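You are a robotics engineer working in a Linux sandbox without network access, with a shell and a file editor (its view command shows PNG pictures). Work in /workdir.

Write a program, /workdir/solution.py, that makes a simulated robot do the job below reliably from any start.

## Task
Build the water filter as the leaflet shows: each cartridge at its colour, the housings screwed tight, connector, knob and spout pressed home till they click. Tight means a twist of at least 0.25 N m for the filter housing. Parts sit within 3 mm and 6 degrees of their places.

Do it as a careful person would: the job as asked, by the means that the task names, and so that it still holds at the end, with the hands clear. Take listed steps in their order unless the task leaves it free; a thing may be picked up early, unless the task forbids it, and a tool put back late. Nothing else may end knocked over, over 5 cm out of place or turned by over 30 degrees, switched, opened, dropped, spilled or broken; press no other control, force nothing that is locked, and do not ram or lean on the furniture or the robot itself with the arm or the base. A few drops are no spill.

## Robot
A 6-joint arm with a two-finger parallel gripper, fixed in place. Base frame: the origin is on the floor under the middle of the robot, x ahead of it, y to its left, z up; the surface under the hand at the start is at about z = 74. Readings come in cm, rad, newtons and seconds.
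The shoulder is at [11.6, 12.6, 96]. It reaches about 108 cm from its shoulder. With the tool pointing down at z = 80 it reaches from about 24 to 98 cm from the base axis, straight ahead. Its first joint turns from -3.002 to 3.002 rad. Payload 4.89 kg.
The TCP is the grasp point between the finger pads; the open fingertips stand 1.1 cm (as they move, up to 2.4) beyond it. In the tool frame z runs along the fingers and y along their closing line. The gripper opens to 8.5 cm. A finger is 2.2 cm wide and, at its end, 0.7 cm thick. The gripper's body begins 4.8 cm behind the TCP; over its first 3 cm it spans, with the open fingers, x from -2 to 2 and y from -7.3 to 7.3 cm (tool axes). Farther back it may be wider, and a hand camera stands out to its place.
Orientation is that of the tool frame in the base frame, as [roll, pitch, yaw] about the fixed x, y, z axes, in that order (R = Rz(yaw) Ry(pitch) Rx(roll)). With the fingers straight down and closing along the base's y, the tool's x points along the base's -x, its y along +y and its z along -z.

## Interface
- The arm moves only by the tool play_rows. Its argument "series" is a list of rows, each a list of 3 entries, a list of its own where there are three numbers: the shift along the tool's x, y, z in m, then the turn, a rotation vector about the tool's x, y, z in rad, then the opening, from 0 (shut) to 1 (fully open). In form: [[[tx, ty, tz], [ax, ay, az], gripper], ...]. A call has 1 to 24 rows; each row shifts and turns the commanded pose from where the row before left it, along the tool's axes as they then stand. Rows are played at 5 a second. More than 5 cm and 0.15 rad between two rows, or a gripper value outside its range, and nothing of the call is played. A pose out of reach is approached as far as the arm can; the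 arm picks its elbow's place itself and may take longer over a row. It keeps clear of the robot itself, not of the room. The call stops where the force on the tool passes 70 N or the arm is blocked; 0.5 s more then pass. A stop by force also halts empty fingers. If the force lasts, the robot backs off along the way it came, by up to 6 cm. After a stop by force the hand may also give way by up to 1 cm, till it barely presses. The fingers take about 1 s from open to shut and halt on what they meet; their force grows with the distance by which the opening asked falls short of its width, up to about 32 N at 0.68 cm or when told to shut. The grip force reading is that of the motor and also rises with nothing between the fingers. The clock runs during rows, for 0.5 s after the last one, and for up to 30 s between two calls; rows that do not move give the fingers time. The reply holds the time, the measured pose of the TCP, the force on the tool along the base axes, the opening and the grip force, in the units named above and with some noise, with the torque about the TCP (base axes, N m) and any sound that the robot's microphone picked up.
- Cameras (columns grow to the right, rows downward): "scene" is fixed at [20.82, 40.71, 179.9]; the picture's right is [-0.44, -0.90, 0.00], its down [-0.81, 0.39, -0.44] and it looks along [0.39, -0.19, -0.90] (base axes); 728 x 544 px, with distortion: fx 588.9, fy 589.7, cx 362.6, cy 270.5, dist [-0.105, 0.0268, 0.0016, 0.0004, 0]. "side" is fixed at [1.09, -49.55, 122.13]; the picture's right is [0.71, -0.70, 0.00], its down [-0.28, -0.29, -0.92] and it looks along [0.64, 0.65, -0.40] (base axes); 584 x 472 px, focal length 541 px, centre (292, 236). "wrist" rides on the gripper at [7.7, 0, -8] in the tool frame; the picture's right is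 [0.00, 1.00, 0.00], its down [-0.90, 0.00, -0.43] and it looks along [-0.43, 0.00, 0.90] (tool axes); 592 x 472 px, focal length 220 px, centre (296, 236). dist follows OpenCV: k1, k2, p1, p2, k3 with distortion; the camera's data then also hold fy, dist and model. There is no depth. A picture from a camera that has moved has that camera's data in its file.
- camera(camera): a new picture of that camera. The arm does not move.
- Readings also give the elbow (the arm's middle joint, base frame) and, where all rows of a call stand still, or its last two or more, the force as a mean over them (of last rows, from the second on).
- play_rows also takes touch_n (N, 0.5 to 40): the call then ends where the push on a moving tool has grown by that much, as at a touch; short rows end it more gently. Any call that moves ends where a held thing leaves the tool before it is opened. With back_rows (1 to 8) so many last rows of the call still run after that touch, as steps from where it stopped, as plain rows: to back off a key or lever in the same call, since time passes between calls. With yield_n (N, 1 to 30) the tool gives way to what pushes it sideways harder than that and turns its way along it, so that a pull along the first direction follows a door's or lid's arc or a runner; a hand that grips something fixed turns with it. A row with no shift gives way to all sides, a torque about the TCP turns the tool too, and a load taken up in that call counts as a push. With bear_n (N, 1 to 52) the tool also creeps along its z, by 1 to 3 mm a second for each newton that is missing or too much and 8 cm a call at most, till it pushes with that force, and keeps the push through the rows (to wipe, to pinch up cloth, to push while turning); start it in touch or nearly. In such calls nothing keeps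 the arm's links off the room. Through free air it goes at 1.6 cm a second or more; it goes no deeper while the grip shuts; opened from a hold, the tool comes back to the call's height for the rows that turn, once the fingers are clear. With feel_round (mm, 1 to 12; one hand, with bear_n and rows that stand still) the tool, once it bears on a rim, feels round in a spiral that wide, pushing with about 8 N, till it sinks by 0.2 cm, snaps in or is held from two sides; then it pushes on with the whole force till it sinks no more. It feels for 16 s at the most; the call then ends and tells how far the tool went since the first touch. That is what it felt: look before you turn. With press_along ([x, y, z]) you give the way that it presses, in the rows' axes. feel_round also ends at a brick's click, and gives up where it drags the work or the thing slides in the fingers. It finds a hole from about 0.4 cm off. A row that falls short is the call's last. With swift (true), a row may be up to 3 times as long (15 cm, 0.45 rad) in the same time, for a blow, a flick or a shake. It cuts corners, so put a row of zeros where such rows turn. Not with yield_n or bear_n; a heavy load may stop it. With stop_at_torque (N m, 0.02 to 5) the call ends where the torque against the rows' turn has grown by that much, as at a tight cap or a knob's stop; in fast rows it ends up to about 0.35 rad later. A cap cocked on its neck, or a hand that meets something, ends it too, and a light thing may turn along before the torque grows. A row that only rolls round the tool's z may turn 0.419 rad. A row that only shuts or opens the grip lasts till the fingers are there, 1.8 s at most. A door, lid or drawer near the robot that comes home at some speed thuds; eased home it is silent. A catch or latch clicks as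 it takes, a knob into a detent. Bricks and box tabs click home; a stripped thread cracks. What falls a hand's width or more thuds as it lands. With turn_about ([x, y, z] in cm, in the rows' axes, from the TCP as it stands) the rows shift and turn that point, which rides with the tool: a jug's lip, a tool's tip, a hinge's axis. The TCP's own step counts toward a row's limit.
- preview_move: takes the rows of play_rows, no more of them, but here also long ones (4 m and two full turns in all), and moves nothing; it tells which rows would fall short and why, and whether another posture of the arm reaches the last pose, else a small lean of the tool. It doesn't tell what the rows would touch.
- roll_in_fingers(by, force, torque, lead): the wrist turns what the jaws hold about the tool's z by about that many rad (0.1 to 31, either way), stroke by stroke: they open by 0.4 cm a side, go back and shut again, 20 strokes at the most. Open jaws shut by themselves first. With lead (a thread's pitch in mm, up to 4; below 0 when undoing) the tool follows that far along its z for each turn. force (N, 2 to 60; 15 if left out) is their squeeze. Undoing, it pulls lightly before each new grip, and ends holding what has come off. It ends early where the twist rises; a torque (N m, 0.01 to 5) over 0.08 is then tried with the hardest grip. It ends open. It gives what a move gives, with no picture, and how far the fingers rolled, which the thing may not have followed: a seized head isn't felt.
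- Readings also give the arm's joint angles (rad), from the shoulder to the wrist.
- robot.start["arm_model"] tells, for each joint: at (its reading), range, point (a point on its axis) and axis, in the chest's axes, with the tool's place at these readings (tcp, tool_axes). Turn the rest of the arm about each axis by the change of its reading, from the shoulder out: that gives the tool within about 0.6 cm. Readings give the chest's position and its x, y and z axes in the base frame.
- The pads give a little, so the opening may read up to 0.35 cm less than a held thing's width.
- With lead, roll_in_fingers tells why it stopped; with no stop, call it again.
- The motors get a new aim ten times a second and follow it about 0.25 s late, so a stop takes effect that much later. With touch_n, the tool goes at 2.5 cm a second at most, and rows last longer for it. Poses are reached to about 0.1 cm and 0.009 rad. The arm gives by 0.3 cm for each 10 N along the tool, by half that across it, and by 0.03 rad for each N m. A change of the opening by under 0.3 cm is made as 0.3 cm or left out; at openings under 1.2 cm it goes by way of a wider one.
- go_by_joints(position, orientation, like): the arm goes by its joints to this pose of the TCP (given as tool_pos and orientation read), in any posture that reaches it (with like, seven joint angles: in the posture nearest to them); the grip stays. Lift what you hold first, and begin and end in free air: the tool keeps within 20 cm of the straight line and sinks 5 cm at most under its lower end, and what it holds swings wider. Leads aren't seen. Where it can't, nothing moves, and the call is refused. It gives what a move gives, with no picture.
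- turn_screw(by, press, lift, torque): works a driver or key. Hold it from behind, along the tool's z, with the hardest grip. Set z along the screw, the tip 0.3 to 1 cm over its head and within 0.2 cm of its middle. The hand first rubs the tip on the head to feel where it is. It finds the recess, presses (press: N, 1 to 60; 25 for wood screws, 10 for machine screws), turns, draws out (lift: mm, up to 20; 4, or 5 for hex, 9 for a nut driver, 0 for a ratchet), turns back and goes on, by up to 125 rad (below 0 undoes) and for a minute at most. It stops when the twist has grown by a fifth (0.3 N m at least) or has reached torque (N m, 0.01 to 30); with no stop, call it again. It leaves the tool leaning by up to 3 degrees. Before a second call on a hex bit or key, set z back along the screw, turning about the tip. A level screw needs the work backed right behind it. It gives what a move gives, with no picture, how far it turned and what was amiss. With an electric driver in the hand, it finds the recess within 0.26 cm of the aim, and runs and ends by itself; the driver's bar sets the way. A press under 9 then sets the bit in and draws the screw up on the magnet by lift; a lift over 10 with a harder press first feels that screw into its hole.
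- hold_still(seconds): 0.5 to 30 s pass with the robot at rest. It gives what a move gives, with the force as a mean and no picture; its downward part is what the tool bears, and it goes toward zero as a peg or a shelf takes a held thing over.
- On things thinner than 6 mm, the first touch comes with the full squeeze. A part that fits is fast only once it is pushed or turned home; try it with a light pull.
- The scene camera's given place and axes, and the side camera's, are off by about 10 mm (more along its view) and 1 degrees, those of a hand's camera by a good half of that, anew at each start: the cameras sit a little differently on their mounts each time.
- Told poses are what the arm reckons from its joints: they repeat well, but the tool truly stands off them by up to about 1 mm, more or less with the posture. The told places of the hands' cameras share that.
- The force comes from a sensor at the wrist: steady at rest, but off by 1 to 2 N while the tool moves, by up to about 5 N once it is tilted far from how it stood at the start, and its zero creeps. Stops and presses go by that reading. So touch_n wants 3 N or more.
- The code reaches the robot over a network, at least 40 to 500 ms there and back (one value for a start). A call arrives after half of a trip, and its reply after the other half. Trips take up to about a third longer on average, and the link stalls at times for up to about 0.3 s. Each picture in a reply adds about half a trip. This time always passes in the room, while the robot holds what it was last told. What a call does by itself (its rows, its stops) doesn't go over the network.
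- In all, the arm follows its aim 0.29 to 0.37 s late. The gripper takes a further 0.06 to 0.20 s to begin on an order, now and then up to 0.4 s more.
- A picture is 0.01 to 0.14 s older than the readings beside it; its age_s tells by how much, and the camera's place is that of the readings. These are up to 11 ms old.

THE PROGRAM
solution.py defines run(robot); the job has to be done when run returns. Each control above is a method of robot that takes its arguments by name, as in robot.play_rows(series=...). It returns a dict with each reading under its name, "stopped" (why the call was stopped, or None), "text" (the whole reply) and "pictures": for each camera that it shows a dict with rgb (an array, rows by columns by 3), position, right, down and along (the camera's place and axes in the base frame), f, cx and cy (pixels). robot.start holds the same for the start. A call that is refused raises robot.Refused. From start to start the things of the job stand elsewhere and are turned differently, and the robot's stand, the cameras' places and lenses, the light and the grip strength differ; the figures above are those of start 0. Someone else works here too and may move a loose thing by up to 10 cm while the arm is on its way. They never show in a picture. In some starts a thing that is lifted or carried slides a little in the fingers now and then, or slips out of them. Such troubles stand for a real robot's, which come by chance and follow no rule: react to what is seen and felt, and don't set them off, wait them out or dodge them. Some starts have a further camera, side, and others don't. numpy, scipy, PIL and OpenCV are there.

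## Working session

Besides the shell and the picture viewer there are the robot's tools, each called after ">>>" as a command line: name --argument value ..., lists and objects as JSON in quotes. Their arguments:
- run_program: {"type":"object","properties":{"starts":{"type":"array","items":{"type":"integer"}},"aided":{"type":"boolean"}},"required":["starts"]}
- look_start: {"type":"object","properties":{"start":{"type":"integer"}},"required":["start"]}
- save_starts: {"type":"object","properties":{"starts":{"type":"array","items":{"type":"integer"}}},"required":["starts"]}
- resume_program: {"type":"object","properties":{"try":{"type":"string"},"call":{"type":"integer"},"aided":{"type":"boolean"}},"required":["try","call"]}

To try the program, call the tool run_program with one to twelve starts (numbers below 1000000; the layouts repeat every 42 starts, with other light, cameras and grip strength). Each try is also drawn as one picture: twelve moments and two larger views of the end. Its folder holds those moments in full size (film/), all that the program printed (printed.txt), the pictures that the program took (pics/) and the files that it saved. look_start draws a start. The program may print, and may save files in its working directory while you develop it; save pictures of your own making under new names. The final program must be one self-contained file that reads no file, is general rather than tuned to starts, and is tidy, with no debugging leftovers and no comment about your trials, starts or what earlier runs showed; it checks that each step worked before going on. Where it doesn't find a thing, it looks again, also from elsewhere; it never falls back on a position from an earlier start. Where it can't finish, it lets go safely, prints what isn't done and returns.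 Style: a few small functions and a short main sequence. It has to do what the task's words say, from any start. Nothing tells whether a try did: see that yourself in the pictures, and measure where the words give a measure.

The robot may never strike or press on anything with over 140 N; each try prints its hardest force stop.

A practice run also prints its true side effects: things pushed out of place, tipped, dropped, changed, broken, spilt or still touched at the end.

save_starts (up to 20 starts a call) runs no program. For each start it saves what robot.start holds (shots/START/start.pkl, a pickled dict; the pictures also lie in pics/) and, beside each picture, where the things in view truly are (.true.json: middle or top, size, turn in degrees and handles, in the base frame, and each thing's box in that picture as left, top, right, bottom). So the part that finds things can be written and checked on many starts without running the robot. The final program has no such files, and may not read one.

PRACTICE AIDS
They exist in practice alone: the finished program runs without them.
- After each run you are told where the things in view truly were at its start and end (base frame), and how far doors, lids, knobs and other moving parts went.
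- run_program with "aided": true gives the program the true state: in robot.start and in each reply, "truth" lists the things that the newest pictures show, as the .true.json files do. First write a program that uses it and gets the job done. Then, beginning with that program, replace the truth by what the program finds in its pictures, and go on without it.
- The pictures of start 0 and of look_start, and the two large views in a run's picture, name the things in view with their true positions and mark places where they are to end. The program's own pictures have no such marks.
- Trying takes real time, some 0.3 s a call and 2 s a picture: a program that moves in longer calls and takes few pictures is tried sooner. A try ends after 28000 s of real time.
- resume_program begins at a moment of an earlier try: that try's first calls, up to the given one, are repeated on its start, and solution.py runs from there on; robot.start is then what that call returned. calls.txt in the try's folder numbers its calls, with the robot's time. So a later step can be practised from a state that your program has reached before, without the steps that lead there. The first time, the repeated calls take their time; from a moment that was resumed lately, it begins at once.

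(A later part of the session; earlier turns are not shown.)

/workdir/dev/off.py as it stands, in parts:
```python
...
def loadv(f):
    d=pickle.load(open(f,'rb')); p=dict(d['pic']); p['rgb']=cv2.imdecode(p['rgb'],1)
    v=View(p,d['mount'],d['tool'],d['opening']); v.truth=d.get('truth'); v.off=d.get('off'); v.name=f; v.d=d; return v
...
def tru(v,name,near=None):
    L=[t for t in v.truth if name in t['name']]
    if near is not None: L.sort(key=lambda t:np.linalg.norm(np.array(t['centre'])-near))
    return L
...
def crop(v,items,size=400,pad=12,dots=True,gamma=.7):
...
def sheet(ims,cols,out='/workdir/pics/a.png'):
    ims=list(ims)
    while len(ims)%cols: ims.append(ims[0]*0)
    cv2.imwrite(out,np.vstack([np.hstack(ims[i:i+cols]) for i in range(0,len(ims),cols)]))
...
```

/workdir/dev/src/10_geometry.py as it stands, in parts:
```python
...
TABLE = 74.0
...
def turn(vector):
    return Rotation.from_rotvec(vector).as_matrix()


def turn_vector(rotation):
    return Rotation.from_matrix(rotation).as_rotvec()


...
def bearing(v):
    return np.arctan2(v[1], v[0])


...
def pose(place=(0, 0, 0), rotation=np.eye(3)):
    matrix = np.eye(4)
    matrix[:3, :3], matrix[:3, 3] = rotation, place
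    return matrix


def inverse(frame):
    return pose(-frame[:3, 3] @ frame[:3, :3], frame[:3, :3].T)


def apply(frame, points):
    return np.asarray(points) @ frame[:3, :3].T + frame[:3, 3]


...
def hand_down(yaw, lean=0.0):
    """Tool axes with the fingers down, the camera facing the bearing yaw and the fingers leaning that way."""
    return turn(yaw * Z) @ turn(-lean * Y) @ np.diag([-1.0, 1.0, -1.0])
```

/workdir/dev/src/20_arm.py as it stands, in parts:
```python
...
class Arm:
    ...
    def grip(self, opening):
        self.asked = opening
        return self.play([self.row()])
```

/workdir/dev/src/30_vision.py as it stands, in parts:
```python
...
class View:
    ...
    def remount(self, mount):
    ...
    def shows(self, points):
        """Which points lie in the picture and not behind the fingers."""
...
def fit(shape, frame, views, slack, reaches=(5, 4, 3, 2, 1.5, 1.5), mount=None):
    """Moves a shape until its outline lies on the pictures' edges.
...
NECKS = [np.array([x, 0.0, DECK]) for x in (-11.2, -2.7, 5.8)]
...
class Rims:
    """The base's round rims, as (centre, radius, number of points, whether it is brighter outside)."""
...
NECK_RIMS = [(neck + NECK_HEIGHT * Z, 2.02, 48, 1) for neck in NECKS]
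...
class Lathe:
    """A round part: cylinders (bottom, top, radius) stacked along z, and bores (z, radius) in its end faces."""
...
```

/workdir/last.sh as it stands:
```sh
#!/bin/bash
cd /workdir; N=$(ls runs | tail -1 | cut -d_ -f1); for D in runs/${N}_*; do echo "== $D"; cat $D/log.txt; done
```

>>> run_program --starts '[31,12]' --aided true

```text
start 31: the program ran to its end; ended at 607 s after 266 calls; force stops 0; side effects: none; picture: runs/010_start31/film.png
truly, at the start (base frame, cm): filter base middle [59.3, 13.8, 76.6], turned -97.0 degrees; housing seal middle [53.0, 53.5, 75.9], turned -90.0 degrees; sediment cartridge middle [71.8, 45.8, 79.2], turned -86.0 degrees; end cap middle [67.9, 52.3, 75.6], turned -126.0 degrees; housing seal middle [53.0, 46.5, 75.9], turned -90.0 degrees; carbon cartridge middle [69.0, 39.5, 79.2], turned -90.0 degrees; end cap middle [61.0, 46.5, 75.6], turned -90.0 degrees; housing seal middle [53.0, 39.5, 75.9], turned -90.0 degrees; mineral cartridge middle [73.7, 62.1, 78.2], turned -13.0 degrees; end cap middle [82.7, 47.3, 74.6], turned -164.0 degrees; spout collar middle [80.2, -19.2, 74.6], turned -50.0 degrees; filter housing middle [69.0, -11.7, 79.9], turned -90.0 degrees; filter housing middle [69.0, -19.5, 79.9], turned -90.0 degrees; filter housing middle [69.0, -27.3, 79.9], turned -90.0 degrees; hose connector middle [43.5, -7.6, 74.9], turned -39.0 degrees; filter spout middle [56.3, -27.5, 82.9], turned -90.0 degrees
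truly, at the end (base frame, cm): filter base middle [59.3, 13.8, 76.6], turned -97.0 degrees; housing seal middle [58.7, 8.0, 77.0], turned -96.0 degrees; sediment cartridge middle [60.5, 24.9, 81.0], turned -91.0 degrees; end cap middle [60.5, 25.0, 85.0], turned -126.0 degrees; housing seal middle [59.6, 16.5, 77.0], turned -93.0 degrees; carbon cartridge middle [59.6, 16.5, 81.0], turned -90.0 degrees; end cap middle [59.6, 16.6, 85.0], turned -91.0 degrees; housing seal middle [60.6, 25.0, 77.0], turned -94.0 degrees; mineral cartridge middle [26.3, 15.8, 75.9], turned 176.0 degrees; end cap middle [58.6, 8.1, 79.0], turned -162.0 degrees; spout collar middle [80.2, -19.2, 74.6], turned -50.0 degrees; filter housing middle [60.6, 24.9, 82.3], turned 131.0 degrees; filter housing middle [59.6, 16.5, 82.3], turned 131.0 degrees; filter housing middle [58.6, 8.0, 82.3], turned 132.0 degrees; hose connector middle [43.5, -7.6, 74.9], turned -39.0 degrees; filter spout middle [56.3, -27.5, 82.9], turned -90.0 degrees

start 12: the program ran to its end; ended at 190 s after 115 calls; force stops 0; side effects: none; picture: runs/010_start12/film.png
truly, at the start (base frame, cm): filter base middle [60.5, 14.5, 76.6], turned -91.0 degrees; housing seal middle [53.0, 53.5, 75.9], turned -90.0 degrees; sediment cartridge middle [67.1, 46.8, 79.2], turned 36.0 degrees; end cap middle [70.8, 66.0, 74.6], turned 60.0 degrees; housing seal middle [53.0, 46.5, 75.9], turned -90.0 degrees; carbon cartridge middle [62.7, 38.7, 79.2], turned -12.0 degrees; end cap middle [61.0, 46.5, 75.6], turned -90.0 degrees; housing seal middle [53.0, 39.5, 75.9], turned -90.0 degrees; mineral cartridge middle [61.3, 59.5, 78.2], turned -45.0 degrees; end cap middle [48.9, 5.0,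 74.6], turned 0.0 degrees; spout collar middle [36.0, -8.1, 74.6], turned 118.0 degrees; filter housing middle [69.0, -11.7, 79.9], turned -90.0 degrees; filter housing middle [69.0, -19.5, 79.9], turned -90.0 degrees; filter housing middle [69.0, -27.3, 79.9], turned -90.0 degrees; hose connector middle [52.6, -8.3, 75.9], turned -117.0 degrees; filter spout middle [56.3, -27.5, 82.9], turned -90.0 degrees
truly, at the end (base frame, cm): filter base middle [60.4, 14.5, 76.6], turned -92.0 degrees; housing seal middle [53.0, 53.5, 75.9], turned -90.0 degrees; sediment cartridge middle [67.1, 46.8, 79.2], turned 36.0 degrees; end cap middle [70.8, 66.0, 74.6], turned 60.0 degrees; housing seal middle [53.0, 46.5, 75.9], turned -90.0 degrees; carbon cartridge middle [62.7, 38.7, 79.2], turned -12.0 degrees; end cap middle [61.0, 46.5, 75.6], turned -90.0 degrees; housing seal middle [53.0, 39.5, 75.9], turned -90.0 degrees; mineral cartridge middle [61.3, 59.5, 78.2], turned -45.0 degrees; end cap middle [48.9, 5.0, 74.6], turned 0.0 degrees; spout collar middle [61.7, 2.5, 77.4], turned 118.0 degrees; filter housing middle [69.0, -11.7, 79.9], turned -90.0 degrees; filter housing middle [69.0, -19.5, 79.9], turned -90.0 degrees; filter housing middle [69.0, -27.3, 79.9], turned -90.0 degrees; hose connector middle [52.6, -8.3, 75.9], turned -118.0 degrees; filter spout middle [58.9, 2.5, 84.8], turned -91.0 degrees
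```

```bash
cd /workdir; ./last.sh | cut -c1-330
```

```text
== runs/010_start12
cal 0.89260286 [ 0.02 -0.15 -0.03] [-0.06  0.26  0.31] off [-0.12  0.05  0.07]
knob [ 59.9  -14.37  75.  ] 0.7326318
grip 41.0 tcp [28.95  0.36  3.82] F [-0.4, -0.1, 0.1] T [0.01, -0.06, 0.01] w 2.62 31.0  ['mean force: [-0.18, -0.27, 0.17]']
over 47.7 tcp [15.91 -1.78  7.6 ] F [-0.1, -0.2, -0.6] T [0.01, -0.03, -0.01] w 2.62 30.7  
press 5 49.8 tcp [16.01 -1.72  6.88] F [0.8, -0.9, 0.0] T [-0.06, -0.03, 0.0] w 2.62 30.8  ["stopped in row 5: the force on the tool changed by as much as was asked; the commanded pose now lies on the row's line, as far along as the tool got"]
press 10 51.1 tcp [16.03 -1.73  6.86] F [0.3, -0.6, 0.2] T [-0.01, 0.01, -0.01] w 2.62 30.8  ["stopped in row 3: the force on the tool changed by as much as was asked; the commanded pose now lies on the row's line, as far along as the tool got"]
press 15 52.6 tcp [16.03 -1.73  6.83] F [0.0, -0.2, 1.1] T [-0.03, -0.03, 0.0] w 2.62 31.0  ["stopped in row 4: the force on the tool changed by as much as was asked; the commanded pose now lies on the row's line, as far along as the tool got"]
press 20 55.1 tcp [16.07 -1.71  5.84] F [0.5, -1.0, 1.2] T [0.03, 0.0, 0.0] w 2.62 30.5  ['heard: snap', "stopped in row 9: the force on the tool changed by as much as was asked; the commanded pose now lies on the row's line, as far along as the tool got"]
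press 28 57.2 tcp [16.08 -1.71  5.78] F [-0.5, -0.1, 1.9] T [-0.07, -0.13, 0.04] w 2.62 30.7  ["stopped in row 7: the force on the tool changed by as much as was asked; the commanded pose now lies on the row's line, as far along as the tool got"]
press 36 59.8 tcp [16.04 -1.82  5.14] F [-0.4, -3.2, -4.2] T [0.0, -0.03, -0.04] w 2.62 30.6  ["stopped in row 10: the force on the tool changed by as much as was asked; the commanded pose now lies on the row's line, as far along as the tool got"]
{'name': 'hose connector', 'centre': [52.6, -8.3, 75.9], 'size': [1.8, 1.8, 3.9], 'yaw': -117.0, 'tilt': 90, 'foot_top_z': [74.8, 76.9]}
{'name': 'spout collar', 'centre': [36.0, -8.1, 74.6], 'size': [3.3, 3.3, 1.2], 'yaw': 118.0, 'tilt': 0, 'foot_top_z': [74.0, 75.2]}
grip 129.6 tcp [ 23.32 -23.9    2.53] F [-0.1, -0.4, -0.4] T [0.04, -0.03, -0.01] w 3.29 30.9 ([23.3, -23.84, 0.55], 118.0, 0, [3.3, 3.3, 1.2]) ['mean force: [-0.07, -0.39, -0.18]']
over 137.0 tcp [12.04  1.54  7.95] F [0.0, -0.4, -0.4] T [0.03, -0.01, 0.0] w 3.29 31.2 ([11.96, 1.54, 6.0], 118.0, 0, [3.3, 3.3, 1.2]) 
down 140.3 tcp [12.03  1.56  5.4 ] F [0.1, -0.6, 0.5] T [0.03, 0.02, 0.0] w 3.29 31.1 ([11.96, 1.64, 3.4], 118.0, 0, [3.3, 3.3, 1.2]) ["stopped in row 11: the force on the tool changed by as much as was asked; the commanded pose now lies on the row's line, as far along as the tool got"]
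up 142.9 tcp [12.02  1.53 11.38] F [-0.3, -0.3, -0.4] T [0.02, -0.04, -0.01] w 4.51 0.1 ([11.96, 1.64, 3.4], 118.0, 0, [3.3, 3.3, 1.2]) 
grip 156.2 tcp [42.06 -1.42 14.87] F [-0.1, -0.6, 0.4] T [-0.04, -0.03, 0.0] w 1.15 31.4 ([42.11, -3.0, 8.88], -89.0, 4, [1.6, 7.2, 16.1]) ['mean force: [-0.01, -0.41, 0.22]']
lift 157.4 tcp [42.04 -1.66 17.83] F [0.0, -0.8, -1.0] T [0.12, 0.0, -0.01] w 1.15 31.1 ([42.12, -3.3, 11.78], -89.0, 4, [1.6, 7.2, 16.1]) 
over 164.6 tcp [11.92  0.92 19.51] F [-0.7, -0.5, -0.6] T [0.06, -0.09, -0.02] w 1.15 30.6 ([11.94, -1.18, 13.59], -91.0, 1, [1.6, 7.2, 16.1]) 
press 5 167.9 tcp [12.    0.95 17.06] F [0.0, -1.0, -0.7] T [0.07, -0.06, -0.01] w 1.15 31.0 ([11.94, -1.17, 11.19], -91.0, 1, [1.6, 7.2, 16.1]) 
press 10 169.4 tcp [12.04  0.92 16.89] F [0.9, -0.6, 0.8] T [0.02, -0.08, 0.0] w 1.15 29.7 ([12.04, -1.17, 10.99], -91.0, 1, [1.6, 7.2, 16.1]) ["stopped in row 4: the force on the tool changed by as much as was asked; the commanded pose now lies on the row's line, as far along as the tool got"]
press 15 171.0 tcp [12.04  0.84 16.75] F [-2.4, -3.7, -1.6] T [0.02, -0.17, 0.02] w 1.15 30.4 ([12.04, -1.17, 10.89], -91.0, 0, [1.6, 7.2, 16.1]) ['heard: snap', "stopped in row 5: the force on the tool changed by as much as was asked; the commanded pose now lies on the row's line, as far along as the tool got"]
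press 20 172.8 tcp [12.05  0.81 16.75] F [-3.2, -3.6, 1.9] T [0.06, -0.06, 0.04] w 1.15 30.7 ([12.04, -1.17, 10.89], -91.0, 0, [1.6, 7.2, 16.1]) ["stopped in row 5: the force on the tool changed by as much as was asked; the commanded pose now lies on the row's line, as far along as the tool got"]
press 28 175.6 tcp [12.05  1.   15.72] F [-0.1, -3.9, -5.1] T [0.08, -0.21, -0.03] w 1.15 30.7 ([12.05, -1.27, 10.79], -91.0, 0, [1.6, 7.2, 16.1]) ["stopped in row 10: the force on the tool changed by as much as was asked; the commanded pose now lies on the row's line, as far along as the tool got"]
press 36 178.8 tcp [12.07  1.04 14.61] F [-0.9, -2.4, 27.1] T [0.06, -0.16, -0.01] w 1.15 30.9 ([12.05, -1.27, 10.79], -91.0, 0, [1.6, 7.2, 16.1]) 
up 182.9 tcp [11.97  0.95 21.48] F [0.2, -0.4, -0.2] T [0.04, 0.03, -0.02] w 4.03 0.0 ([12.05, -1.27, 10.79], -91.0, 0, [1.6, 7.2, 16.1]) 
== runs/010_start31
cal 0.97681016 [ 0.55 -0.25 -0.03] [-0.34 -0.1  -0.2 ] off [-0.05 -0.19 -0.05]
at 33.9 tcp [-27.21  -9.14   4.25] F [0.2, 0.1, 0.5] T [-0.02, 0.01, 0.01] w 2.0 0.1 ([-24.82, -9.17, 1.92], -90.0, 0, [5.5, 5.5, 0.4]) 
grip 36.2 tcp [-27.22  -9.14   4.24] F [0.1, 0.2, 0.4] T [-0.03, 0.0, 0.01] w 0.68 31.4 ([-24.51, -9.23, 1.92], -91.0, 0, [5.5, 5.5, 0.4]) ['mean force: [0.12, 0.25, 0.34]']
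lift 38.3 tcp [-27.27  -9.15   7.23] F [0.1, 0.0, -0.2] T [0.01, -0.01, 0.0] w 0.68 31.2 ([-24.61, -9.25, 4.92], -91.0, 0, [5.5, 5.5, 0.4]) 
held [ 0.11 -2.67  2.31]
over 45.7 tcp [-13.93   0.08   8.16] F [0.3, 0.2, 0.2] T [-0.02, 0.04, 0.02] w 0.68 31.7 ([-11.27, 0.02, 5.81], -91.0, 0, [5.5, 5.5, 0.4]) 
down 49.0 tcp [-13.87   0.11   6.9 ] F [0.1, 0.3, 0.7] T [-0.05, 0.02, 0.02] w 0.68 31.2 ([-11.17, 0.03, 4.61], -91.0, 0, [5.5, 5.5, 0.4]) ["stopped in row 8: the force on the tool changed by as much as was asked; the commanded pose now lies on the row's line, as far along as the tool got"]
open 51.2 tcp [-13.88   0.11   6.9 ] F [0.2, 0.5, 0.5] T [-0.06, 0.03, 0.01] w 1.48 0.0 ([-11.27, 0.02, 3.01], -94.0, 0, [5.5, 5.5, 0.4]) ['mean force: [0.24, 0.28, 0.62]']
up 52.6 tcp [-13.88   0.14  10.9 ] F [0.2, 0.2, 0.3] T [-0.04, 0.02, -0.01] w 1.48 0.1 ([-11.27, 0.02, 3.01], -94.0, 0, [5.5, 5.5, 0.4]) 
at 62.0 tcp [-34.2   -9.92   4.21] F [0.2, 0.0, 0.4] T [-0.01, 0.02, 0.01] w 2.0 0.1 ([-31.77, -9.96, 1.93], -90.0, 0, [5.5, 5.5, 0.4]) 
grip 64.3 tcp [-34.2   -9.92   4.21] F [0.2, 0.0, 0.3] T [0.0, 0.04, 0.01] w 0.68 30.7 ([-31.56, -10.04, 2.03], -92.0, 2, [5.5, 5.5, 0.4]) ['mean force: [0.2, -0.02, 0.45]']
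lift 66.4 tcp [-34.24  -9.91   7.25] F [-0.1, 0.2, -0.1] T [-0.04, -0.02, 0.01] w 0.68 31.7 ([-31.56, -10.04, 5.03], -92.0, 2, [5.5, 5.5, 0.4]) 
held [ 0.1  -2.67  2.23]
over 74.3 tcp [-4.99  0.11  7.95] F [0.0, 0.5, 0.0] T [-0.06, -0.01, 0.02] w 0.68 31.0 ([-2.7, -0.11, 5.4], -92.0, 8, [5.5, 5.5, 0.4]) 
down 77.3 tcp [-5.    0.14  6.96] F [0.1, 0.4, 0.4] T [-0.08, 0.02, 0.03] w 0.68 31.8 ([-2.71, -0.01, 4.4], -92.0, 8, [5.5, 5.5, 0.4]) ["stopped in row 7: the force on the tool changed by as much as was asked; the commanded pose now lies on the row's line, as far along as the tool got"]
open 79.9 tcp [-5.03  0.15  6.99] F [0.5, 2.6, 0.9] T [-0.05, -0.01, 0.02] w 1.48 0.1 ([-2.63, 0.1, 3.0], -93.0, 0, [5.5, 5.5, 0.4]) ['mean force: [0.39, 2.03, 0.78]']
up 81.3 tcp [-4.91  0.09 10.95] F [0.0, 0.5, -0.1] T [-0.08, -0.01, 0.01] w 1.48 0.1 ([-2.63, 0.1, 3.0], -93.0, 0, [5.5, 5.5, 0.4]) 
at 91.4 tcp [-41.15 -10.74   4.25] F [0.0, -0.4, 0.1] T [0.05, 0.0, 0.02] w 2.0 0.2 ([-38.73, -10.75, 1.94], -90.0, 0, [5.5, 5.5, 0.4]) 
grip 93.8 tcp [-41.27 -10.79   4.26] F [0.0, -0.3, 0.0] T [0.04, -0.02, 0.01] w 0.68 31.5 ([-38.61, -10.94, 2.04], -93.0, 1, [5.5, 5.5, 0.4]) ['mean force: [-0.03, -0.27, 0.05]']
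lift 95.9 tcp [-41.22 -10.8    7.27] F [0.0, -0.3, 0.0] T [0.04, 0.0, -0.01] w 0.68 31.1 ([-38.6, -10.94, 5.04], -92.0, 1, [5.5, 5.5, 0.4]) 
held [ 0.12 -2.6   2.25]
over 104.7 tcp [3.17 0.02 8.06] F [0.2, 0.1, 0.1] T [-0.01, 0.03, 0.01] w 0.68 30.8 ([5.86, -0.14, 5.79], -92.0, 1, [5.5, 5.5, 0.4]) 
down 108.0 tcp [ 3.17 -0.03  6.87] F [-0.1, 0.1, 0.9] T [0.0, -0.02, 0.02] w 0.68 31.2 ([5.86, -0.14, 4.59], -92.0, 1, [5.5, 5.5, 0.4]) ["stopped in row 8: the force on the tool changed by as much as was asked; the commanded pose now lies on the row's line, as far along as the tool got"]
open 110.2 tcp [ 3.17 -0.03  6.86] F [0.3, 0.1, 0.4] T [-0.02, 0.03, 0.01] w 1.48 0.1 ([5.75, -0.05, 3.89], -95.0, 17, [5.5, 5.5, 0.4]) ['mean force: [0.14, 0.06, 0.71]']
up 111.6 tcp [ 3.27 -0.05 10.85] F [0.0, 0.0, 0.1] T [0.0, -0.01, 0.0] w 1.48 0.0 ([5.75, -0.05, 3.89], -95.0, 17, [5.5, 5.5, 0.4]) 
grip 125.2 tcp [-33.16   8.8    8.75] F [-0.3, -0.1, 0.3] T [0.01, -0.05, 0.0] w 3.72 31.1 ([-33.19, 8.7, 5.33], -86.0, 0, [3.7, 3.7, 8.5]) ['mean force: [-0.11, -0.15, 0.35]']
over 132.4 tcp [-11.19   0.01  13.72] F [-0.1, 0.3, -0.1] T [-0.05, -0.01, 0.01] w 3.72 30.9 ([-11.15, -0.06, 10.31], -86.0, 0, [3.7, 3.7, 8.5]) 
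down 135.4 tcp [-11.2    0.09  10.53] F [-0.2, 0.6, 1.0] T [-0.1, -0.04, 0.02] w 3.72 30.8 ([-11.17, 0.03, 7.11], -86.0, 0, [3.7, 3.7, 8.5]) ["stopped in row 10: the force on the tool changed by as much as was asked; the commanded pose now lies on the row's line, as far along as the tool got"]
up 138.6 tcp [-11.15   0.01  16.57] F [-0.5, 0.1, 0.2] T [-0.02, -0.07, 0.0] w 5.51 0.0 ([-11.26, -0.08, 7.01], -86.0, 0, [3.7, 3.7, 8.5]) 
grip 148.6 tcp [-26.67   6.77   8.79] F [-0.5, 0.3, 0.3] T [-0.05, -0.05, 0.0] w 3.69 32.3 ([-26.63, 6.73, 5.23], -90.0, 0, [3.7, 3.7, 8.5]) ['mean force: [-0.18, 0.14, 0.36]']
over 155.8 tcp [-2.72 -0.   13.77] F [-0.1, 0.2, 0.2] T [-0.04, -0.02, 0.0] w 3.69 31.9 ([-2.7, -0.11, 10.2], -90.0, 0, [3.7, 3.7, 8.5]) 
down 158.9 tcp [-2.69  0.03 10.55] F [-0.1, 0.2, 1.0] T [-0.04, -0.04, 0.01] w 3.69 32.3 ([-2.71, -0.01, 7.1], -90.0, 0, [3.7, 3.7, 8.5]) ["stopped in row 10: the force on the tool changed by as much as was asked; the commanded pose now lies on the row's line, as far along as the tool got"]
up 162.1 tcp [-2.68  0.02 16.59] F [-0.1, 0.0, -0.2] T [-0.02, -0.02, 0.0] w 5.49 0.0 ([-2.71, -0.01, 7.0], -90.0, 0, [3.7, 3.7, 8.5]) 
grip 174.0 tcp [-49.64   8.87   7.78] F [-0.1, 0.1, 0.3] T [-0.04, -0.03, 0.0] w 3.8 31.5 ([-49.62, 8.84, 4.25], -13.0, 0, [3.7, 3.7, 8.5]) ['mean force: [-0.09, 0.05, 0.32]']
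over 182.6 tcp [ 5.78  0.03 13.72] F [-0.3, -0.2, 0.1] T [0.01, -0.06, 0.01] w 3.8 31.4 ([5.65, -0.06, 10.29], -14.0, 5, [3.7, 3.7, 8.5]) 
down 184.4 tcp [ 5.81  0.02 12.94] F [-0.5, 0.3, 1.0] T [-0.05, -0.09, 0.0] w 3.8 32.1 ([5.65, -0.06, 9.49], -14.0, 4, [3.7, 3.7, 8.5]) ["stopped in row 4: the force on the tool changed by as much as was asked; the commanded pose now lies on the row's line, as far along as the tool got"]
up 187.6 tcp [ 5.79  0.01 19.01] F [-0.4, -0.4, 0.0] T [0.05, -0.06, 0.01] w 5.49 0.0 ([1.5, -28.21, 1.9], -4.0, 90, [3.7, 3.7, 8.5]) 
grip 200.1 tcp [-39.2    4.23   3.52] F [-0.4, 0.2, 0.1] T [-0.04, -0.06, 0.0] w 4.39 31.2 ([-39.03, 4.21, 1.64], -126.0, 0, [4.4, 4.4, 1.2]) ['mean force: [-0.35, 0.22, 0.17]']
over 207.9 tcp [-11.32   0.06  14.35] F [-0.1, 0.2, 0.0] T [-0.04, -0.04, 0.01] w 4.39 31.0 ([-11.16, 0.03, 12.51], -126.0, 1, [4.4, 4.4, 1.2]) 
down 211.1 tcp [-11.41   0.    12.93] F [0.2, 0.4, 0.7] T [-0.08, 0.02, 0.02] w 4.39 31.9 ([-11.25, -0.08, 11.01], -126.0, 1, [4.4, 4.4, 1.2]) ["stopped in row 8: the force on the tool changed by as much as was asked; the commanded pose now lies on the row's line, as far along as the tool got"]
up 214.1 tcp [-11.41   0.    16.95] F [-0.3, 0.2, -0.1] T [-0.04, -0.05, 0.0] w 6.01 0.0 ([-11.25, -0.08, 11.01], -126.0, 0, [4.4, 4.4, 1.2]) 
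grip 225.8 tcp [-32.71  -2.04   3.49] F [-0.1, 0.3, 0.8] T [-0.04, 0.01, 0.01] w 4.37 31.6 ([-32.48, -1.99, 1.63], -90.0, 0, [4.4, 4.4, 1.2]) ['mean force: [-0.03, 0.25, 0.63]']
over 233.7 tcp [-2.93 -0.02 14.39] F [-0.3, 0.0, 0.0] T [-0.02, -0.05, 0.02] w 4.37 31.5 ([-2.8, -0.02, 12.5], -90.0, 0, [4.4, 4.4, 1.2]) 
down 237.0 tcp [-2.93 -0.06 12.87] F [-0.2, 0.2, 1.0] T [-0.02, -0.05, 0.01] w 4.37 31.9 ([-2.81, -0.02, 11.0], -90.0, 0, [4.4, 4.4, 1.2]) ["stopped in row 9: the force on the tool changed by as much as was asked; the commanded pose now lies on the row's line, as far along as the tool got"]
up 240.1 tcp [-2.93 -0.07 16.83] F [0.0, -0.1, -0.3] T [0.01, -0.01, 0.01] w 6.08 0.0 ([-2.81, -0.02, 11.0], -91.0, 0, [4.4, 4.4, 1.2]) 
grip 252.5 tcp [-35.97  19.52   2.52] F [-0.2, -0.1, 0.6] T [0.0, -0.04, 0.0] w 4.37 31.4 ([-35.73, 19.48, 0.63], -163.0, 0, [4.4, 4.4, 1.2]) ['mean force: [-0.25, 0.1, 0.66]']
over 261.3 tcp [ 5.55 -0.03 14.45] F [-0.1, 0.3, -0.2] T [-0.05, -0.01, 0.01] w 4.37 31.5 ([5.75, -0.05, 12.59], -163.0, 0, [4.4, 4.4, 1.2]) 
down 264.8 tcp [ 5.51  0.01 12.25] F [0.1, 0.2, 0.6] T [-0.03, 0.0, 0.0] w 4.37 31.5 ([5.75, -0.05, 10.39], -163.0, 0, [4.4, 4.4, 1.2]) 
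up 267.9 tcp [ 5.54  0.   16.27] F [-0.3, 0.3, 0.1] T [-0.05, -0.05, -0.01] w 5.95 0.1 ([5.75, -0.05, 4.99], -162.0, 0, [4.4, 4.4, 1.2]) 
grip 281.7 tcp [24.29 12.55  9.9 ] F [-0.2, 0.0, 0.7] T [0.0, -0.04, 0.01] w 5.28 31.1 ([24.24, 12.52, 5.88], -90.0, 0, [5.6, 5.6, 9.8]) ['mean force: [-0.11, 0.1, 0.44]']
over 290.1 tcp [-11.18   0.02  21.77] F [-0.2, 0.2, -0.6] T [-0.04, -0.02, 0.01] w 5.28 31.2 ([-11.25, -0.08, 17.71], -91.0, 0, [5.6, 5.6, 9.8]) 
down 295.8 tcp [-11.15   0.06  13.01] F [0.4, -0.1, 1.0] T [-0.09, 0.02, 0.0] w 5.28 30.8 ([-11.17, 0.03, 9.01], -91.0, 0, [5.6, 5.6, 9.8]) ["stopped in row 20: the force on the tool changed by as much as was asked; the commanded pose now lies on the row's line, as far along as the tool got"]
roll 305.2 tcp [-11.58  -0.04  12.89] F [-0.2, 0.3, -0.3] T [-0.05, -0.05, 0.0] w 6.6 0.0 ([-11.17, 0.03, 8.91], 98.0, 0, [5.6, 5.6, 9.8]) ['mean force: [-0.04, 0.46, -0.37]', 'fingers rolled: 3.002', 'strokes: 2']
roll 322.3 tcp [-11.41   0.04  12.76] F [0.0, 0.3, 0.5] T [-0.06, -0.01, 0.0] w 6.63 0.1 ([-11.17, 0.03, 8.71], -74.0, 0, [5.6, 5.6, 9.8]) ['mean force: [-0.09, 0.2, 0.2]', 'fingers rolled: 3.002', 'strokes: 2']
roll 346.5 tcp [-11.39   0.03  12.69] F [-0.2, -0.1, 0.5] T [0.0, -0.04, 0.01] w 6.63 0.1 ([-11.17, 0.03, 8.61], 114.0, 0, [5.6, 5.6, 9.8]) ['mean force: [-0.25, 0.1, 0.43]', 'fingers rolled: 3.002', 'strokes: 3']
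roll 370.7 tcp [-11.38   0.04  12.6 ] F [-0.5, 0.2, 0.7] T [-0.04, -0.07, 0.0] w 6.63 0.0 ([-11.17, 0.03, 8.41], -57.0, 0, [5.6, 5.6, 9.8]) ['mean force: [-0.59, 0.23, 0.51]', 'fingers rolled: 3.002', 'strokes: 3']
roll 395.7 tcp [-11.46   0.06  12.53] F [-0.3, -0.3, 0.2] T [0.02, -0.04, 0.0] w 6.63 0.1 ([-11.17, 0.03, 8.31], 131.0, 0, [5.6, 5.6, 9.8]) ['mean force: [-0.19, -0.29, 0.12]', 'fingers rolled: 3.002', 'strokes: 3']
up 398.7 tcp [-11.4   -0.    20.56] F [-0.2, 0.1, -0.1] T [-0.04, -0.04, 0.0] w 6.24 0.2 ([-11.17, 0.03, 8.31], 131.0, 0, [5.6, 5.6, 9.8]) 
grip 416.4 tcp [32.03 13.48  9.84] F [-0.2, 0.3, 0.2] T [-0.03, -0.05, -0.01] w 5.28 31.2 ([31.99, 13.41, 5.87], -90.0, 0, [5.6, 5.6, 9.8]) ['mean force: [-0.33, 0.28, 0.24]']
over 424.7 tcp [-2.67  0.06 21.69] F [0.2, 0.1, -0.5] T [-0.02, 0.02, 0.0] w 5.28 31.2 ([-2.7, -0.01, 17.7], -90.0, 0, [5.6, 5.6, 9.8]) 
down 430.3 tcp [-2.66  0.05 12.95] F [-0.4, 0.3, 1.3] T [-0.06, -0.03, 0.0] w 5.28 31.6 ([-2.71, -0.01, 9.0], -90.0, 0, [5.6, 5.6, 9.8]) ["stopped in row 20: the force on the tool changed by as much as was asked; the commanded pose now lies on the row's line, as far along as the tool got"]
turn 432.8 tcp [-2.76 -0.16 12.9 ] F [-7.3, 3.0, 3.7] T [-0.04, -0.1, 0.05] w 5.28 31.8 ([-2.71, -0.01, 9.0], -147.0, 0, [5.6, 5.6, 9.8]) 
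turn 434.6 tcp [-2.96 -0.12 12.88] F [-6.9, 7.2, 4.4] T [-0.38, 0.11, -0.01] w 5.28 31.5 ([-2.71, -0.01, 8.9], 156.0, 0, [5.6, 5.6, 9.8]) 
turn 436.4 tcp [-3.09 -0.01 12.82] F [-2.7, 14.1, 2.5] T [-0.15, -0.09, 0.03] w 5.28 31.3 ([-2.71, -0.01, 8.9], 98.0, 0, [5.6, 5.6, 9.8]) 
turn 448.0 tcp [-2.74 -0.12 12.67] F [-6.6, 2.4, 3.4] T [0.0, -0.08, 0.06] w 5.36 30.7 ([-2.71, -0.01, 8.8], 41.0, 0, [5.6, 5.6, 9.8]) 
turn 449.8 tcp [-2.96 -0.15 12.62] F [-6.5, 6.9, 4.0] T [-0.01, 0.03, 0.03] w 5.36 31.2 ([-2.71, -0.01, 8.8], -16.0, 0, [5.6, 5.6, 9.8]) 
turn 451.6 tcp [-3.1  -0.02 12.56] F [-3.1, 11.2, 5.3] T [0.08, 0.24, 0.04] w 5.36 31.9 ([-2.71, -0.01, 8.7], -73.0, 0, [5.6, 5.6, 9.8]) 
turn 463.3 tcp [-2.75 -0.14 12.39] F [-6.1, 2.7, 5.8] T [0.07, 0.25, 0.05] w 5.33 30.6 ([-2.71, -0.01, 8.7], -131.0, 0, [5.6, 5.6, 9.8]) 
turn 465.1 tcp [-2.96 -0.17 12.35] F [-6.9, 6.2, 5.8] T [-0.04, 0.13, 0.03] w 5.33 31.4 ([-2.71, -0.01, 8.6], 172.0, 0, [5.6, 5.6, 9.8]) 
turn 466.9 tcp [-3.07 -0.02 12.29] F [-2.9, 10.9, 4.2] T [0.21, 0.31, 0.03] w 5.33 31.1 ([-2.71, -0.01, 8.6], 115.0, 0, [5.6, 5.6, 9.8]) 
turn 478.4 tcp [-2.76 -0.14 12.08] F [-6.3, 2.4, 6.1] T [-0.08, 0.35, 0.04] w 5.33 31.1 ([-2.71, -0.01, 8.5], 57.0, 0, [5.6, 5.6, 9.8]) 
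turn 480.1 tcp [-2.96 -0.15 12.  ] F [-8.6, 7.6, 3.5] T [0.07, 0.29, 0.04] w 5.33 31.4 ([-2.71, -0.01, 8.5], 0.0, 0, [5.6, 5.6, 9.8]) 
turn 481.9 tcp [-3.1  -0.   11.97] F [-2.0, 13.8, 4.4] T [0.17, 0.53, 0.03] w 5.28 31.6 ([-2.71, -0.01, 8.4], -57.0, 0, [5.6, 5.6, 9.8]) 
turn 493.7 tcp [-2.76 -0.15 11.79] F [-5.5, 2.8, 4.3] T [-0.13, 0.25, 0.05] w 5.36 32.1 ([-2.71, -0.01, 8.4], -115.0, 0, [5.6, 5.6, 9.8]) 
turn 495.5 tcp [-2.97 -0.2  11.73] F [-8.2, 7.0, 4.6] T [-0.14, 0.28, 0.02] w 5.36 31.4 ([-2.71, -0.01, 8.3], -172.0, 0, [5.6, 5.6, 9.8]) 
turn 497.4 tcp [-3.11 -0.01 11.68] F [-1.6, 11.1, 2.6] T [0.03, 0.45, 0.05] w 5.36 31.4 ([-2.71, -0.01, 8.3], 131.0, 0, [5.6, 5.6, 9.8]) 
up 500.9 tcp [-2.69  0.   19.59] F [0.2, 0.0, -0.4] T [0.0, 0.01, -0.01] w 6.29 0.0 ([-2.71, -0.01, 8.3], 131.0, 0, [5.6, 5.6, 9.8]) 
grip 517.7 tcp [39.76 14.32  9.89] F [-0.5, 0.0, -0.1] T [-0.05, -0.05, 0.0] w 5.28 31.4 ([39.74, 14.29, 5.86], -90.0, 0, [5.6, 5.6, 9.8]) ['mean force: [-0.36, 0.28, 0.07]']
over 525.9 tcp [ 5.75 -0.02 21.78] F [0.1, -0.2, -0.5] T [0.02, 0.0, 0.01] w 5.28 32.0 ([5.76, -0.05, 17.79], -90.0, 0, [5.6, 5.6, 9.8]) 
down 531.5 tcp [ 5.79  0.03 12.99] F [-0.3, 0.4, 1.8] T [-0.04, 0.07, 0.0] w 5.28 31.5 ([5.75, -0.05, 8.99], -91.0, 0, [5.6, 5.6, 9.8]) ["stopped in row 20: the force on the tool changed by as much as was asked; the commanded pose now lies on the row's line, as far along as the tool got"]
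turn 534.0 tcp [ 5.75 -0.11 12.94] F [-5.1, 1.8, 8.5] T [-0.07, -0.02, 0.04] w 5.28 31.8 ([5.85, -0.04, 8.89], -148.0, 0, [5.6, 5.6, 9.8]) 
turn 535.9 tcp [ 5.58 -0.16 12.9 ] F [-4.8, 6.8, 7.9] T [0.24, -0.14, 0.03] w 5.28 31.8 ([5.85, -0.04, 8.89], 155.0, 0, [5.6, 5.6, 9.8]) 
turn 537.7 tcp [ 5.46 -0.05 12.86] F [-2.3, 10.8, 9.8] T [-0.11, -0.17, 0.04] w 5.28 31.4 ([5.85, -0.04, 8.89], 98.0, 0, [5.6, 5.6, 9.8]) 
turn 549.8 tcp [ 5.75 -0.15 12.5 ] F [-5.6, 2.0, 10.8] T [-0.02, 0.03, 0.04] w 5.36 31.6 ([5.85, -0.04, 8.79], 41.0, 0, [5.6, 5.6, 9.8]) 
turn 551.6 tcp [ 5.57 -0.16 12.43] F [-8.0, 5.6, 8.6] T [0.35, 0.04, 0.04] w 5.36 31.1 ([5.85, -0.04, 8.79], -16.0, 0, [5.6, 5.6, 9.8]) 
turn 553.4 tcp [ 5.45 -0.03 12.39] F [-2.5, 10.4, 10.0] T [0.14, -0.04, 0.04] w 5.36 31.6 ([5.85, -0.04, 8.69], -74.0, 0, [5.6, 5.6, 9.8]) 
turn 565.3 tcp [ 5.75 -0.12 12.01] F [-5.3, 0.9, 10.5] T [0.34, 0.12, 0.04] w 5.33 31.5 ([5.85, -0.04, 8.69], -131.0, 0, [5.6, 5.6, 9.8]) 
turn 567.1 tcp [ 5.59 -0.15 11.96] F [-5.0, 7.6, 7.3] T [0.43, -0.02, 0.04] w 5.33 31.4 ([5.85, -0.04, 8.59], 172.0, 0, [5.6, 5.6, 9.8]) 
turn 568.9 tcp [ 5.45 -0.04 11.92] F [-3.3, 9.5, 6.7] T [0.36, -0.24, 0.03] w 5.33 31.3 ([5.85, -0.04, 8.59], 115.0, 0, [5.6, 5.6, 9.8]) 
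turn 580.6 tcp [ 5.76 -0.15 11.55] F [-5.3, 1.4, 7.9] T [0.32, 0.12, 0.03] w 5.28 31.5 ([5.85, -0.04, 8.49], 58.0, 0, [5.6, 5.6, 9.8]) 
turn 582.4 tcp [ 5.57 -0.17 11.51] F [-8.1, 7.1, 8.9] T [0.51, -0.07, 0.04] w 5.28 31.4 ([5.85, -0.04, 8.49], 1.0, 0, [5.6, 5.6, 9.8]) 
turn 584.3 tcp [ 5.4  -0.03 11.46] F [-1.4, 12.4, 9.8] T [0.23, -0.21, 0.03] w 5.28 31.7 ([5.85, -0.04, 8.39], -57.0, 0, [5.6, 5.6, 9.8]) 
turn 595.7 tcp [ 5.75 -0.14 11.1 ] F [-4.9, 1.8, 8.6] T [0.29, 0.14, 0.04] w 5.36 31.3 ([5.85, -0.04, 8.39], -114.0, 0, [5.6, 5.6, 9.8]) 
turn 597.5 tcp [ 5.55 -0.16 11.01] F [-4.2, 8.1, 7.7] T [0.44, -0.1, 0.04] w 5.36 31.3 ([5.85, -0.04, 8.29], -171.0, 0, [5.6, 5.6, 9.8]) 
turn 599.4 tcp [ 5.44 -0.03 10.98] F [-1.1, 13.4, 10.5] T [0.27, 0.2, 0.02] w 5.36 31.3 ([5.85, -0.04, 8.29], 132.0, 0, [5.6, 5.6, 9.8]) 
up 603.0 tcp [ 5.83  0.05 18.66] F [-0.2, 0.2, 0.0] T [-0.04, -0.03, -0.02] w 6.29 0.0 ([5.85, -0.04, 8.29], 132.0, 0, [5.6, 5.6, 9.8]) 
```

```bash
cd /workdir/dev
cat > m2.py <<'EOF'
from off import *
for run,sel in (('010_start31',None),('009_start31',None),('010_start12',None)):
  fs=sorted(glob.glob(f'/workdir/runs/{run}/v*.pkl'))[:26]
  V=[loadv(f) for f in fs]; t=tru(V[0],'base')[0]; B=pose([*t['centre'][:2],TABLE],turn(np.radians(t['yaw'])*Z)); M=V[6].d['mount']
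  print(run,t['centre'],t['yaw'],M[:3,3],np.degrees(turn_vector(M[:3,:3])))
  for v in V:
    v.remount(M)
    if v.shows(apply(B,np.array(NECKS))).sum()<2: continue
    f,m,_=fit(Rims(NECK_RIMS),B,[v],[.3,.3,.001,.0001,.0001,.02],(4,3,2,1.5,1.5))
    print(v.name.split('/')[-1],'yaw %4.0f'%np.degrees(bearing(-v.tool[:3,0])),'lean',v.tool[:2,2],'tcp',apply(inverse(B),v.tool[:3,3]).round(1),'off',f[:2,3]-B[:2,3],np.degrees(bearing(f[:3,0])).round(2),round(m,2))
EOF
python3 m2.py
```

```text
010_start31 [59.3, 13.8, 76.6] -97.0 [ 0.551 -0.253 -0.034] [-0.337 -0.1   -0.198]
v001_cal.pkl yaw   -7 lean [-0.293  0.034] tcp [-2.   0.1 26.7] off [-0.059 -0.176] -96.58 1.0
v002_cal.pkl yaw  -97 lean [0.034 0.298] tcp [-0.5  0.  18.8] off [-0.048 -0.193] -96.53 0.99
v003_cal.pkl yaw   -7 lean [ 0.248 -0.034] tcp [-2.  -6.6 17.3] off [-0.086 -0.181] -96.6 1.0
v004_cal.pkl yaw   -7 lean [-0.385  0.045] tcp [-2.   3.  14.6] off [-0.053 -0.173] -96.48 0.97
v005_cal.pkl yaw   83 lean [-0.04  -0.294] tcp [-3.3 -0.1 18.8] off [-0.025 -0.196] -96.47 0.97
v008_sealheld.pkl yaw   -7 lean [ 0.007 -0.001] tcp [-27.   -9.4   7.1] off [-0.14  -0.052] -96.52 0.87
v009_sealover.pkl yaw   -6 lean [0.006 0.003] tcp [-13.8  -0.    8.1] off [-0.081 -0.044] -96.47 0.65
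v010_sealdown.pkl yaw   -6 lean [0.006 0.003] tcp [-13.7  -0.    6.8] off [-0.087 -0.024] -96.55 0.59
v011_sealdone.pkl yaw   -6 lean [ 0.008 -0.004] tcp [-13.7   0.   10.8] off [-0.054 -0.115] -96.47 0.83
v015_sealover.pkl yaw   -7 lean [0.01 0.16] tcp [-4.8  0.1  7.9] off [-0.066 -0.208] -96.48 0.69
v016_sealdown.pkl yaw   -7 lean [0.01 0.16] tcp [-4.8  0.1  6.9] off [-0.104 -0.192] -96.52 0.73
v017_sealdone.pkl yaw   -7 lean [0.01 0.16] tcp [-4.7  0.  10.9] off [-0.074 -0.2  ] -96.51 0.86
v021_sealover.pkl yaw   -7 lean [-0.001 -0.01 ] tcp [3.4 0.  8. ] off [-0.082 -0.216] -96.5 0.78
v022_sealdown.pkl yaw   -7 lean [-0.002 -0.01 ] tcp [ 3.3 -0.   6.8] off [-0.134 -0.215] -96.55 0.67
v023_sealdone.pkl yaw   -7 lean [-0.001 -0.008] tcp [ 3.4 -0.  10.8] off [-0.109 -0.201] -96.57 0.89
v024_capheld.pkl yaw   -0 lean [ 0.001 -0.003] tcp [-11.2  -0.1  14.3] off [-0.085 -0.043] -96.39 0.62
v025_capdone.pkl yaw   -0 lean [ 0.001 -0.004] tcp [-11.2  -0.1  16.8] off [-0.091 -0.049] -96.37 0.62
v026_capheld.pkl yaw   -0 lean [0.001 0.001] tcp [-2.8 -0.1 14.3] off [-0.127 -0.11 ] -96.55 0.61
009_start31 [59.3, 13.8, 76.6] -97.0 [ 0.551 -0.229 -0.068] [-0.306 -0.09  -0.202]
v001_cal.pkl yaw   -7 lean [-0.293  0.034] tcp [-2.   0.1 26.7] off [-0.051 -0.172] -96.57 1.0
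v002_cal.pkl yaw  -97 lean [0.038 0.291] tcp [-0.5  0.1 18.8] off [-0.052 -0.196] -96.56 0.99
v003_cal.pkl yaw   -7 lean [ 0.246 -0.029] tcp [-2.1 -6.7 17.3] off [-0.058 -0.17 ] -96.57 1.0
v004_cal.pkl yaw   -7 lean [-0.385  0.054] tcp [-2.   3.  14.6] off [-0.046 -0.165] -96.48 0.95
v005_cal.pkl yaw   83 lean [-0.042 -0.297] tcp [-3.3 -0.1 18.8] off [-0.022 -0.184] -96.5 0.98
v009_sealover.pkl yaw   90 lean [-0.006  0.002] tcp [-11.1  -0.3   7.2] off [ 0.006 -0.197] -96.32 0.72
v010_sealdown.pkl yaw   90 lean [-0.005  0.002] tcp [-11.1  -0.2   4.9] off [-0.052 -0.169] -96.82 0.65
v011_sealdone.pkl yaw   90 lean [-0.004  0.001] tcp [-11.   -0.2   9.8] off [-0.011 -0.178] -96.36 0.8
v015_sealover.pkl yaw   90 lean [-0.003  0.001] tcp [-2.6 -0.3  7.2] off [-0.028 -0.184] -96.27 0.8
v016_sealdown.pkl yaw   90 lean [-0.003  0.001] tcp [-2.5 -0.2  4.9] off [-0.032 -0.167] -96.61 0.68
v017_sealdone.pkl yaw   90 lean [-0.003  0.001] tcp [-2.5 -0.2  9.9] off [-0.026 -0.208] -96.37 0.84
v021_sealover.pkl yaw   90 lean [-0.008  0.   ] tcp [ 5.9 -0.1  7.2] off [-0.009 -0.2  ] -96.55 0.72
v022_sealdown.pkl yaw   90 lean [-0.008 -0.   ] tcp [ 5.9 -0.1  4.9] off [-0.003 -0.209] -96.78 0.55
v023_sealdone.pkl yaw   90 lean [-0.008 -0.   ] tcp [ 5.9 -0.2  9.9] off [-0.05  -0.234] -96.52 0.97
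v025_sedimentheld.pkl yaw   90 lean [-0.005 -0.003] tcp [-11.   -0.3  13.7] off [-0.036 -0.178] -96.63 0.7
v026_sedimentdone.pkl yaw   90 lean [-0.004 -0.003] tcp [-11.   -0.2  16.5] off [-0.083 -0.22 ] -96.83 0.6
010_start12 [60.5, 14.5, 76.6] -91.0 [ 0.021 -0.15  -0.032] [-0.062  0.256  0.311]
v001_cal.pkl yaw   -1 lean [-0.296  0.006] tcp [-2.   0.2 26.7] off [-0.035  0.056] -91.55 0.78
v002_cal.pkl yaw  -91 lean [0.009 0.293] tcp [-0.6 -0.2 18.8] off [-0.132  0.048] -91.68 0.95
v003_cal.pkl yaw   -1 lean [ 0.247 -0.006] tcp [-1.9 -6.6 17.3] off [-0.071  0.034] -91.56 0.94
v004_cal.pkl yaw   -1 lean [-0.388  0.005] tcp [-2.1  3.  14.5] off [-0.108  0.072] -91.67 0.88
v005_cal.pkl yaw   89 lean [-0.011 -0.292] tcp [-3.5  0.1 18.8] off [-0.121  0.052] -91.62 0.89
v006_knob.pkl yaw   -1 lean [-0.392  0.004] tcp [29.9  2.4 20.7] off [0.088 0.173] -91.28 0.96
v009_knobheld.pkl yaw   -1 lean [-0.002 -0.005] tcp [15.8 -2.1  7.7] off [0.044 0.164] -91.49 0.76
v011_knobdone.pkl yaw   -1 lean [ 0.003 -0.004] tcp [15.9 -2.1 11.5] off [-0.038  0.16 ] -91.63 0.85
v012_con.pkl yaw   -1 lean [-0.297  0.006] tcp [22.9 -5.7 11.8] off [-0.008  0.189] -91.31 0.63
v014_con.pkl yaw   74 lean [-0.026 -0.096] tcp [21.6 -7.4  9.1] off [0.034 0.272] -90.95 0.38
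v022_colheld.pkl yaw   -1 lean [-0.004  0.007] tcp [12.   1.3  8. ] off [-0.084  0.149] -91.93 0.89
v023_coldone.pkl yaw   -1 lean [-0.003  0.006] tcp [12.   1.3 11.4] off [-0.104  0.148] -91.85 0.8
```

```bash
cd /workdir/dev; ls ../runs/010_start31 | grep pkl | tr '\n' ' '; cat > m3.py <<'EOF'
from off import *
ims=[]
CAP=Lathe([(-.6,.6,2.2)]); CAR=Lathe([(-4.25,4.25,1.85)],[(4.25,.6)]); COL=Lathe([(-.6,.3,1.65)],[(.6,.95)])
for run,pat,sh,name in (('010_start31','capheld',CAP,'cap'),('009_start31','capheld',CAP,'cap'),('009_start31','sedimentheld',CAR,'sediment'),('009_start31','carbonheld',CAR,'carbon'),('010_start12','colheld',COL,'collar'),('010_start31','capdone',CAP,'cap')):
  for f in sorted(glob.glob(f'/workdir/runs/{run}/v*_{pat}.pkl')):
    v=loadv(f); t=tru(v,name,v.tool[:3,3])[0]; F=pose(t['centre']+v.off)
    g,m,_=fit(sh,F,[v],[.3,.3,.03,.002,.002,.002],(8,6,4,3,2,1.5,1.5))
    print(f[-30:],'yaw %4.0f'%np.degrees(bearing(-v.tool[:3,0])),'seen in tool',apply(inverse(v.tool),g[:3,3]),'truth in tool',apply(inverse(v.tool),t['centre']),'seen-truth',g[:3,3]-t['centre'],round(m,2))
    ims.append(crop(v,[(sh,g)],300,pad=30))
sheet(ims,6)
EOF
python3 m3.py
```

```text
v001_cal.pkl v002_cal.pkl v003_cal.pkl v004_cal.pkl v005_cal.pkl v006_seal.pkl v007_sealgrip.pkl v008_sealheld.pkl v009_sealover.pkl v010_sealdown.pkl v011_sealdone.pkl v012_seal.pkl v013_sealgrip.pkl v014_sealheld.pkl v015_sealover.pkl v016_sealdown.pkl v017_sealdone.pkl v018_seal.pkl v019_sealgrip.pkl v020_sealheld.pkl v021_sealover.pkl v022_sealdown.pkl v023_sealdone.pkl v024_capheld.pkl v025_capdone.pkl v026_capheld.pkl v027_capdone.pkl v028_capheld.pkl v029_capdone.pkl v030_housingheld.pkl v031_housingdown.pkl v032_housingdone.pkl v033_housingheld.pkl v034_housingdown.pkl v035_housingdone.pkl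 v036_housingheld.pkl v037_housingdown.pkl v038_housingdone.pkl s/010_start31/v024_capheld.pkl yaw   -0 seen in tool [ 0.13  -0.132  1.85 ] truth in tool [-0.013  0.028  1.795] seen-truth [-0.143 -0.16  -0.055] 0.79
s/010_start31/v026_capheld.pkl yaw   -0 seen in tool [ 0.019 -0.131  1.878] truth in tool [-0.044  0.041  1.825] seen-truth [-0.063 -0.172 -0.053] 0.84
s/010_start31/v028_capheld.pkl yaw    0 seen in tool [ 0.076 -0.12   1.936] truth in tool [-0.01  -0.018  1.88 ] seen-truth [-0.085 -0.103 -0.055] 0.76
s/009_start31/v034_capheld.pkl yaw   -0 seen in tool [ 0.049 -0.129  1.797] truth in tool [0.002 0.002 1.77 ] seen-truth [-0.047 -0.131 -0.027] 0.78
s/009_start31/v037_capheld.pkl yaw   -0 seen in tool [ 0.061 -0.137  1.84 ] truth in tool [0.024 0.039 1.815] seen-truth [-0.037 -0.176 -0.026] 0.73
s/009_start31/v040_capheld.pkl yaw   -0 seen in tool [ 0.068 -0.126  1.745] truth in tool [-0.099  0.039  1.716] seen-truth [-0.167 -0.165 -0.029] 0.76
_start31/v025_sedimentheld.pkl yaw   90 seen in tool [-0.093 -0.106  3.436] truth in tool [-0.277 -0.164  3.414] seen-truth [-0.057 -0.184 -0.02 ] 0.72
09_start31/v028_carbonheld.pkl yaw   90 seen in tool [-0.128 -0.12   3.405] truth in tool [-0.216 -0.181  3.393] seen-truth [-0.061 -0.088 -0.012] 0.78
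s/010_start12/v022_colheld.pkl yaw   -1 seen in tool [0.021 0.154 1.928] truth in tool [-0.12   0.018  2.   ] seen-truth [-0.137  0.139  0.074] 0.37
s/010_start31/v025_capdone.pkl yaw   -0 seen in tool [ 0.051 -0.112  5.898] truth in tool [0.03  0.043 5.845] seen-truth [-0.022 -0.155 -0.053] 0.9
s/010_start31/v027_capdone.pkl yaw   -0 seen in tool [ 0.019 -0.136  5.81 ] truth in tool [-0.037  0.034  5.757] seen-truth [-0.057 -0.17  -0.053] 0.86
s/010_start31/v029_capdone.pkl yaw    0 seen in tool [-0.983  8.285  5.231] truth in tool [-1.03   8.476  5.178] seen-truth [-0.046 -0.191 -0.052] 0.98
```

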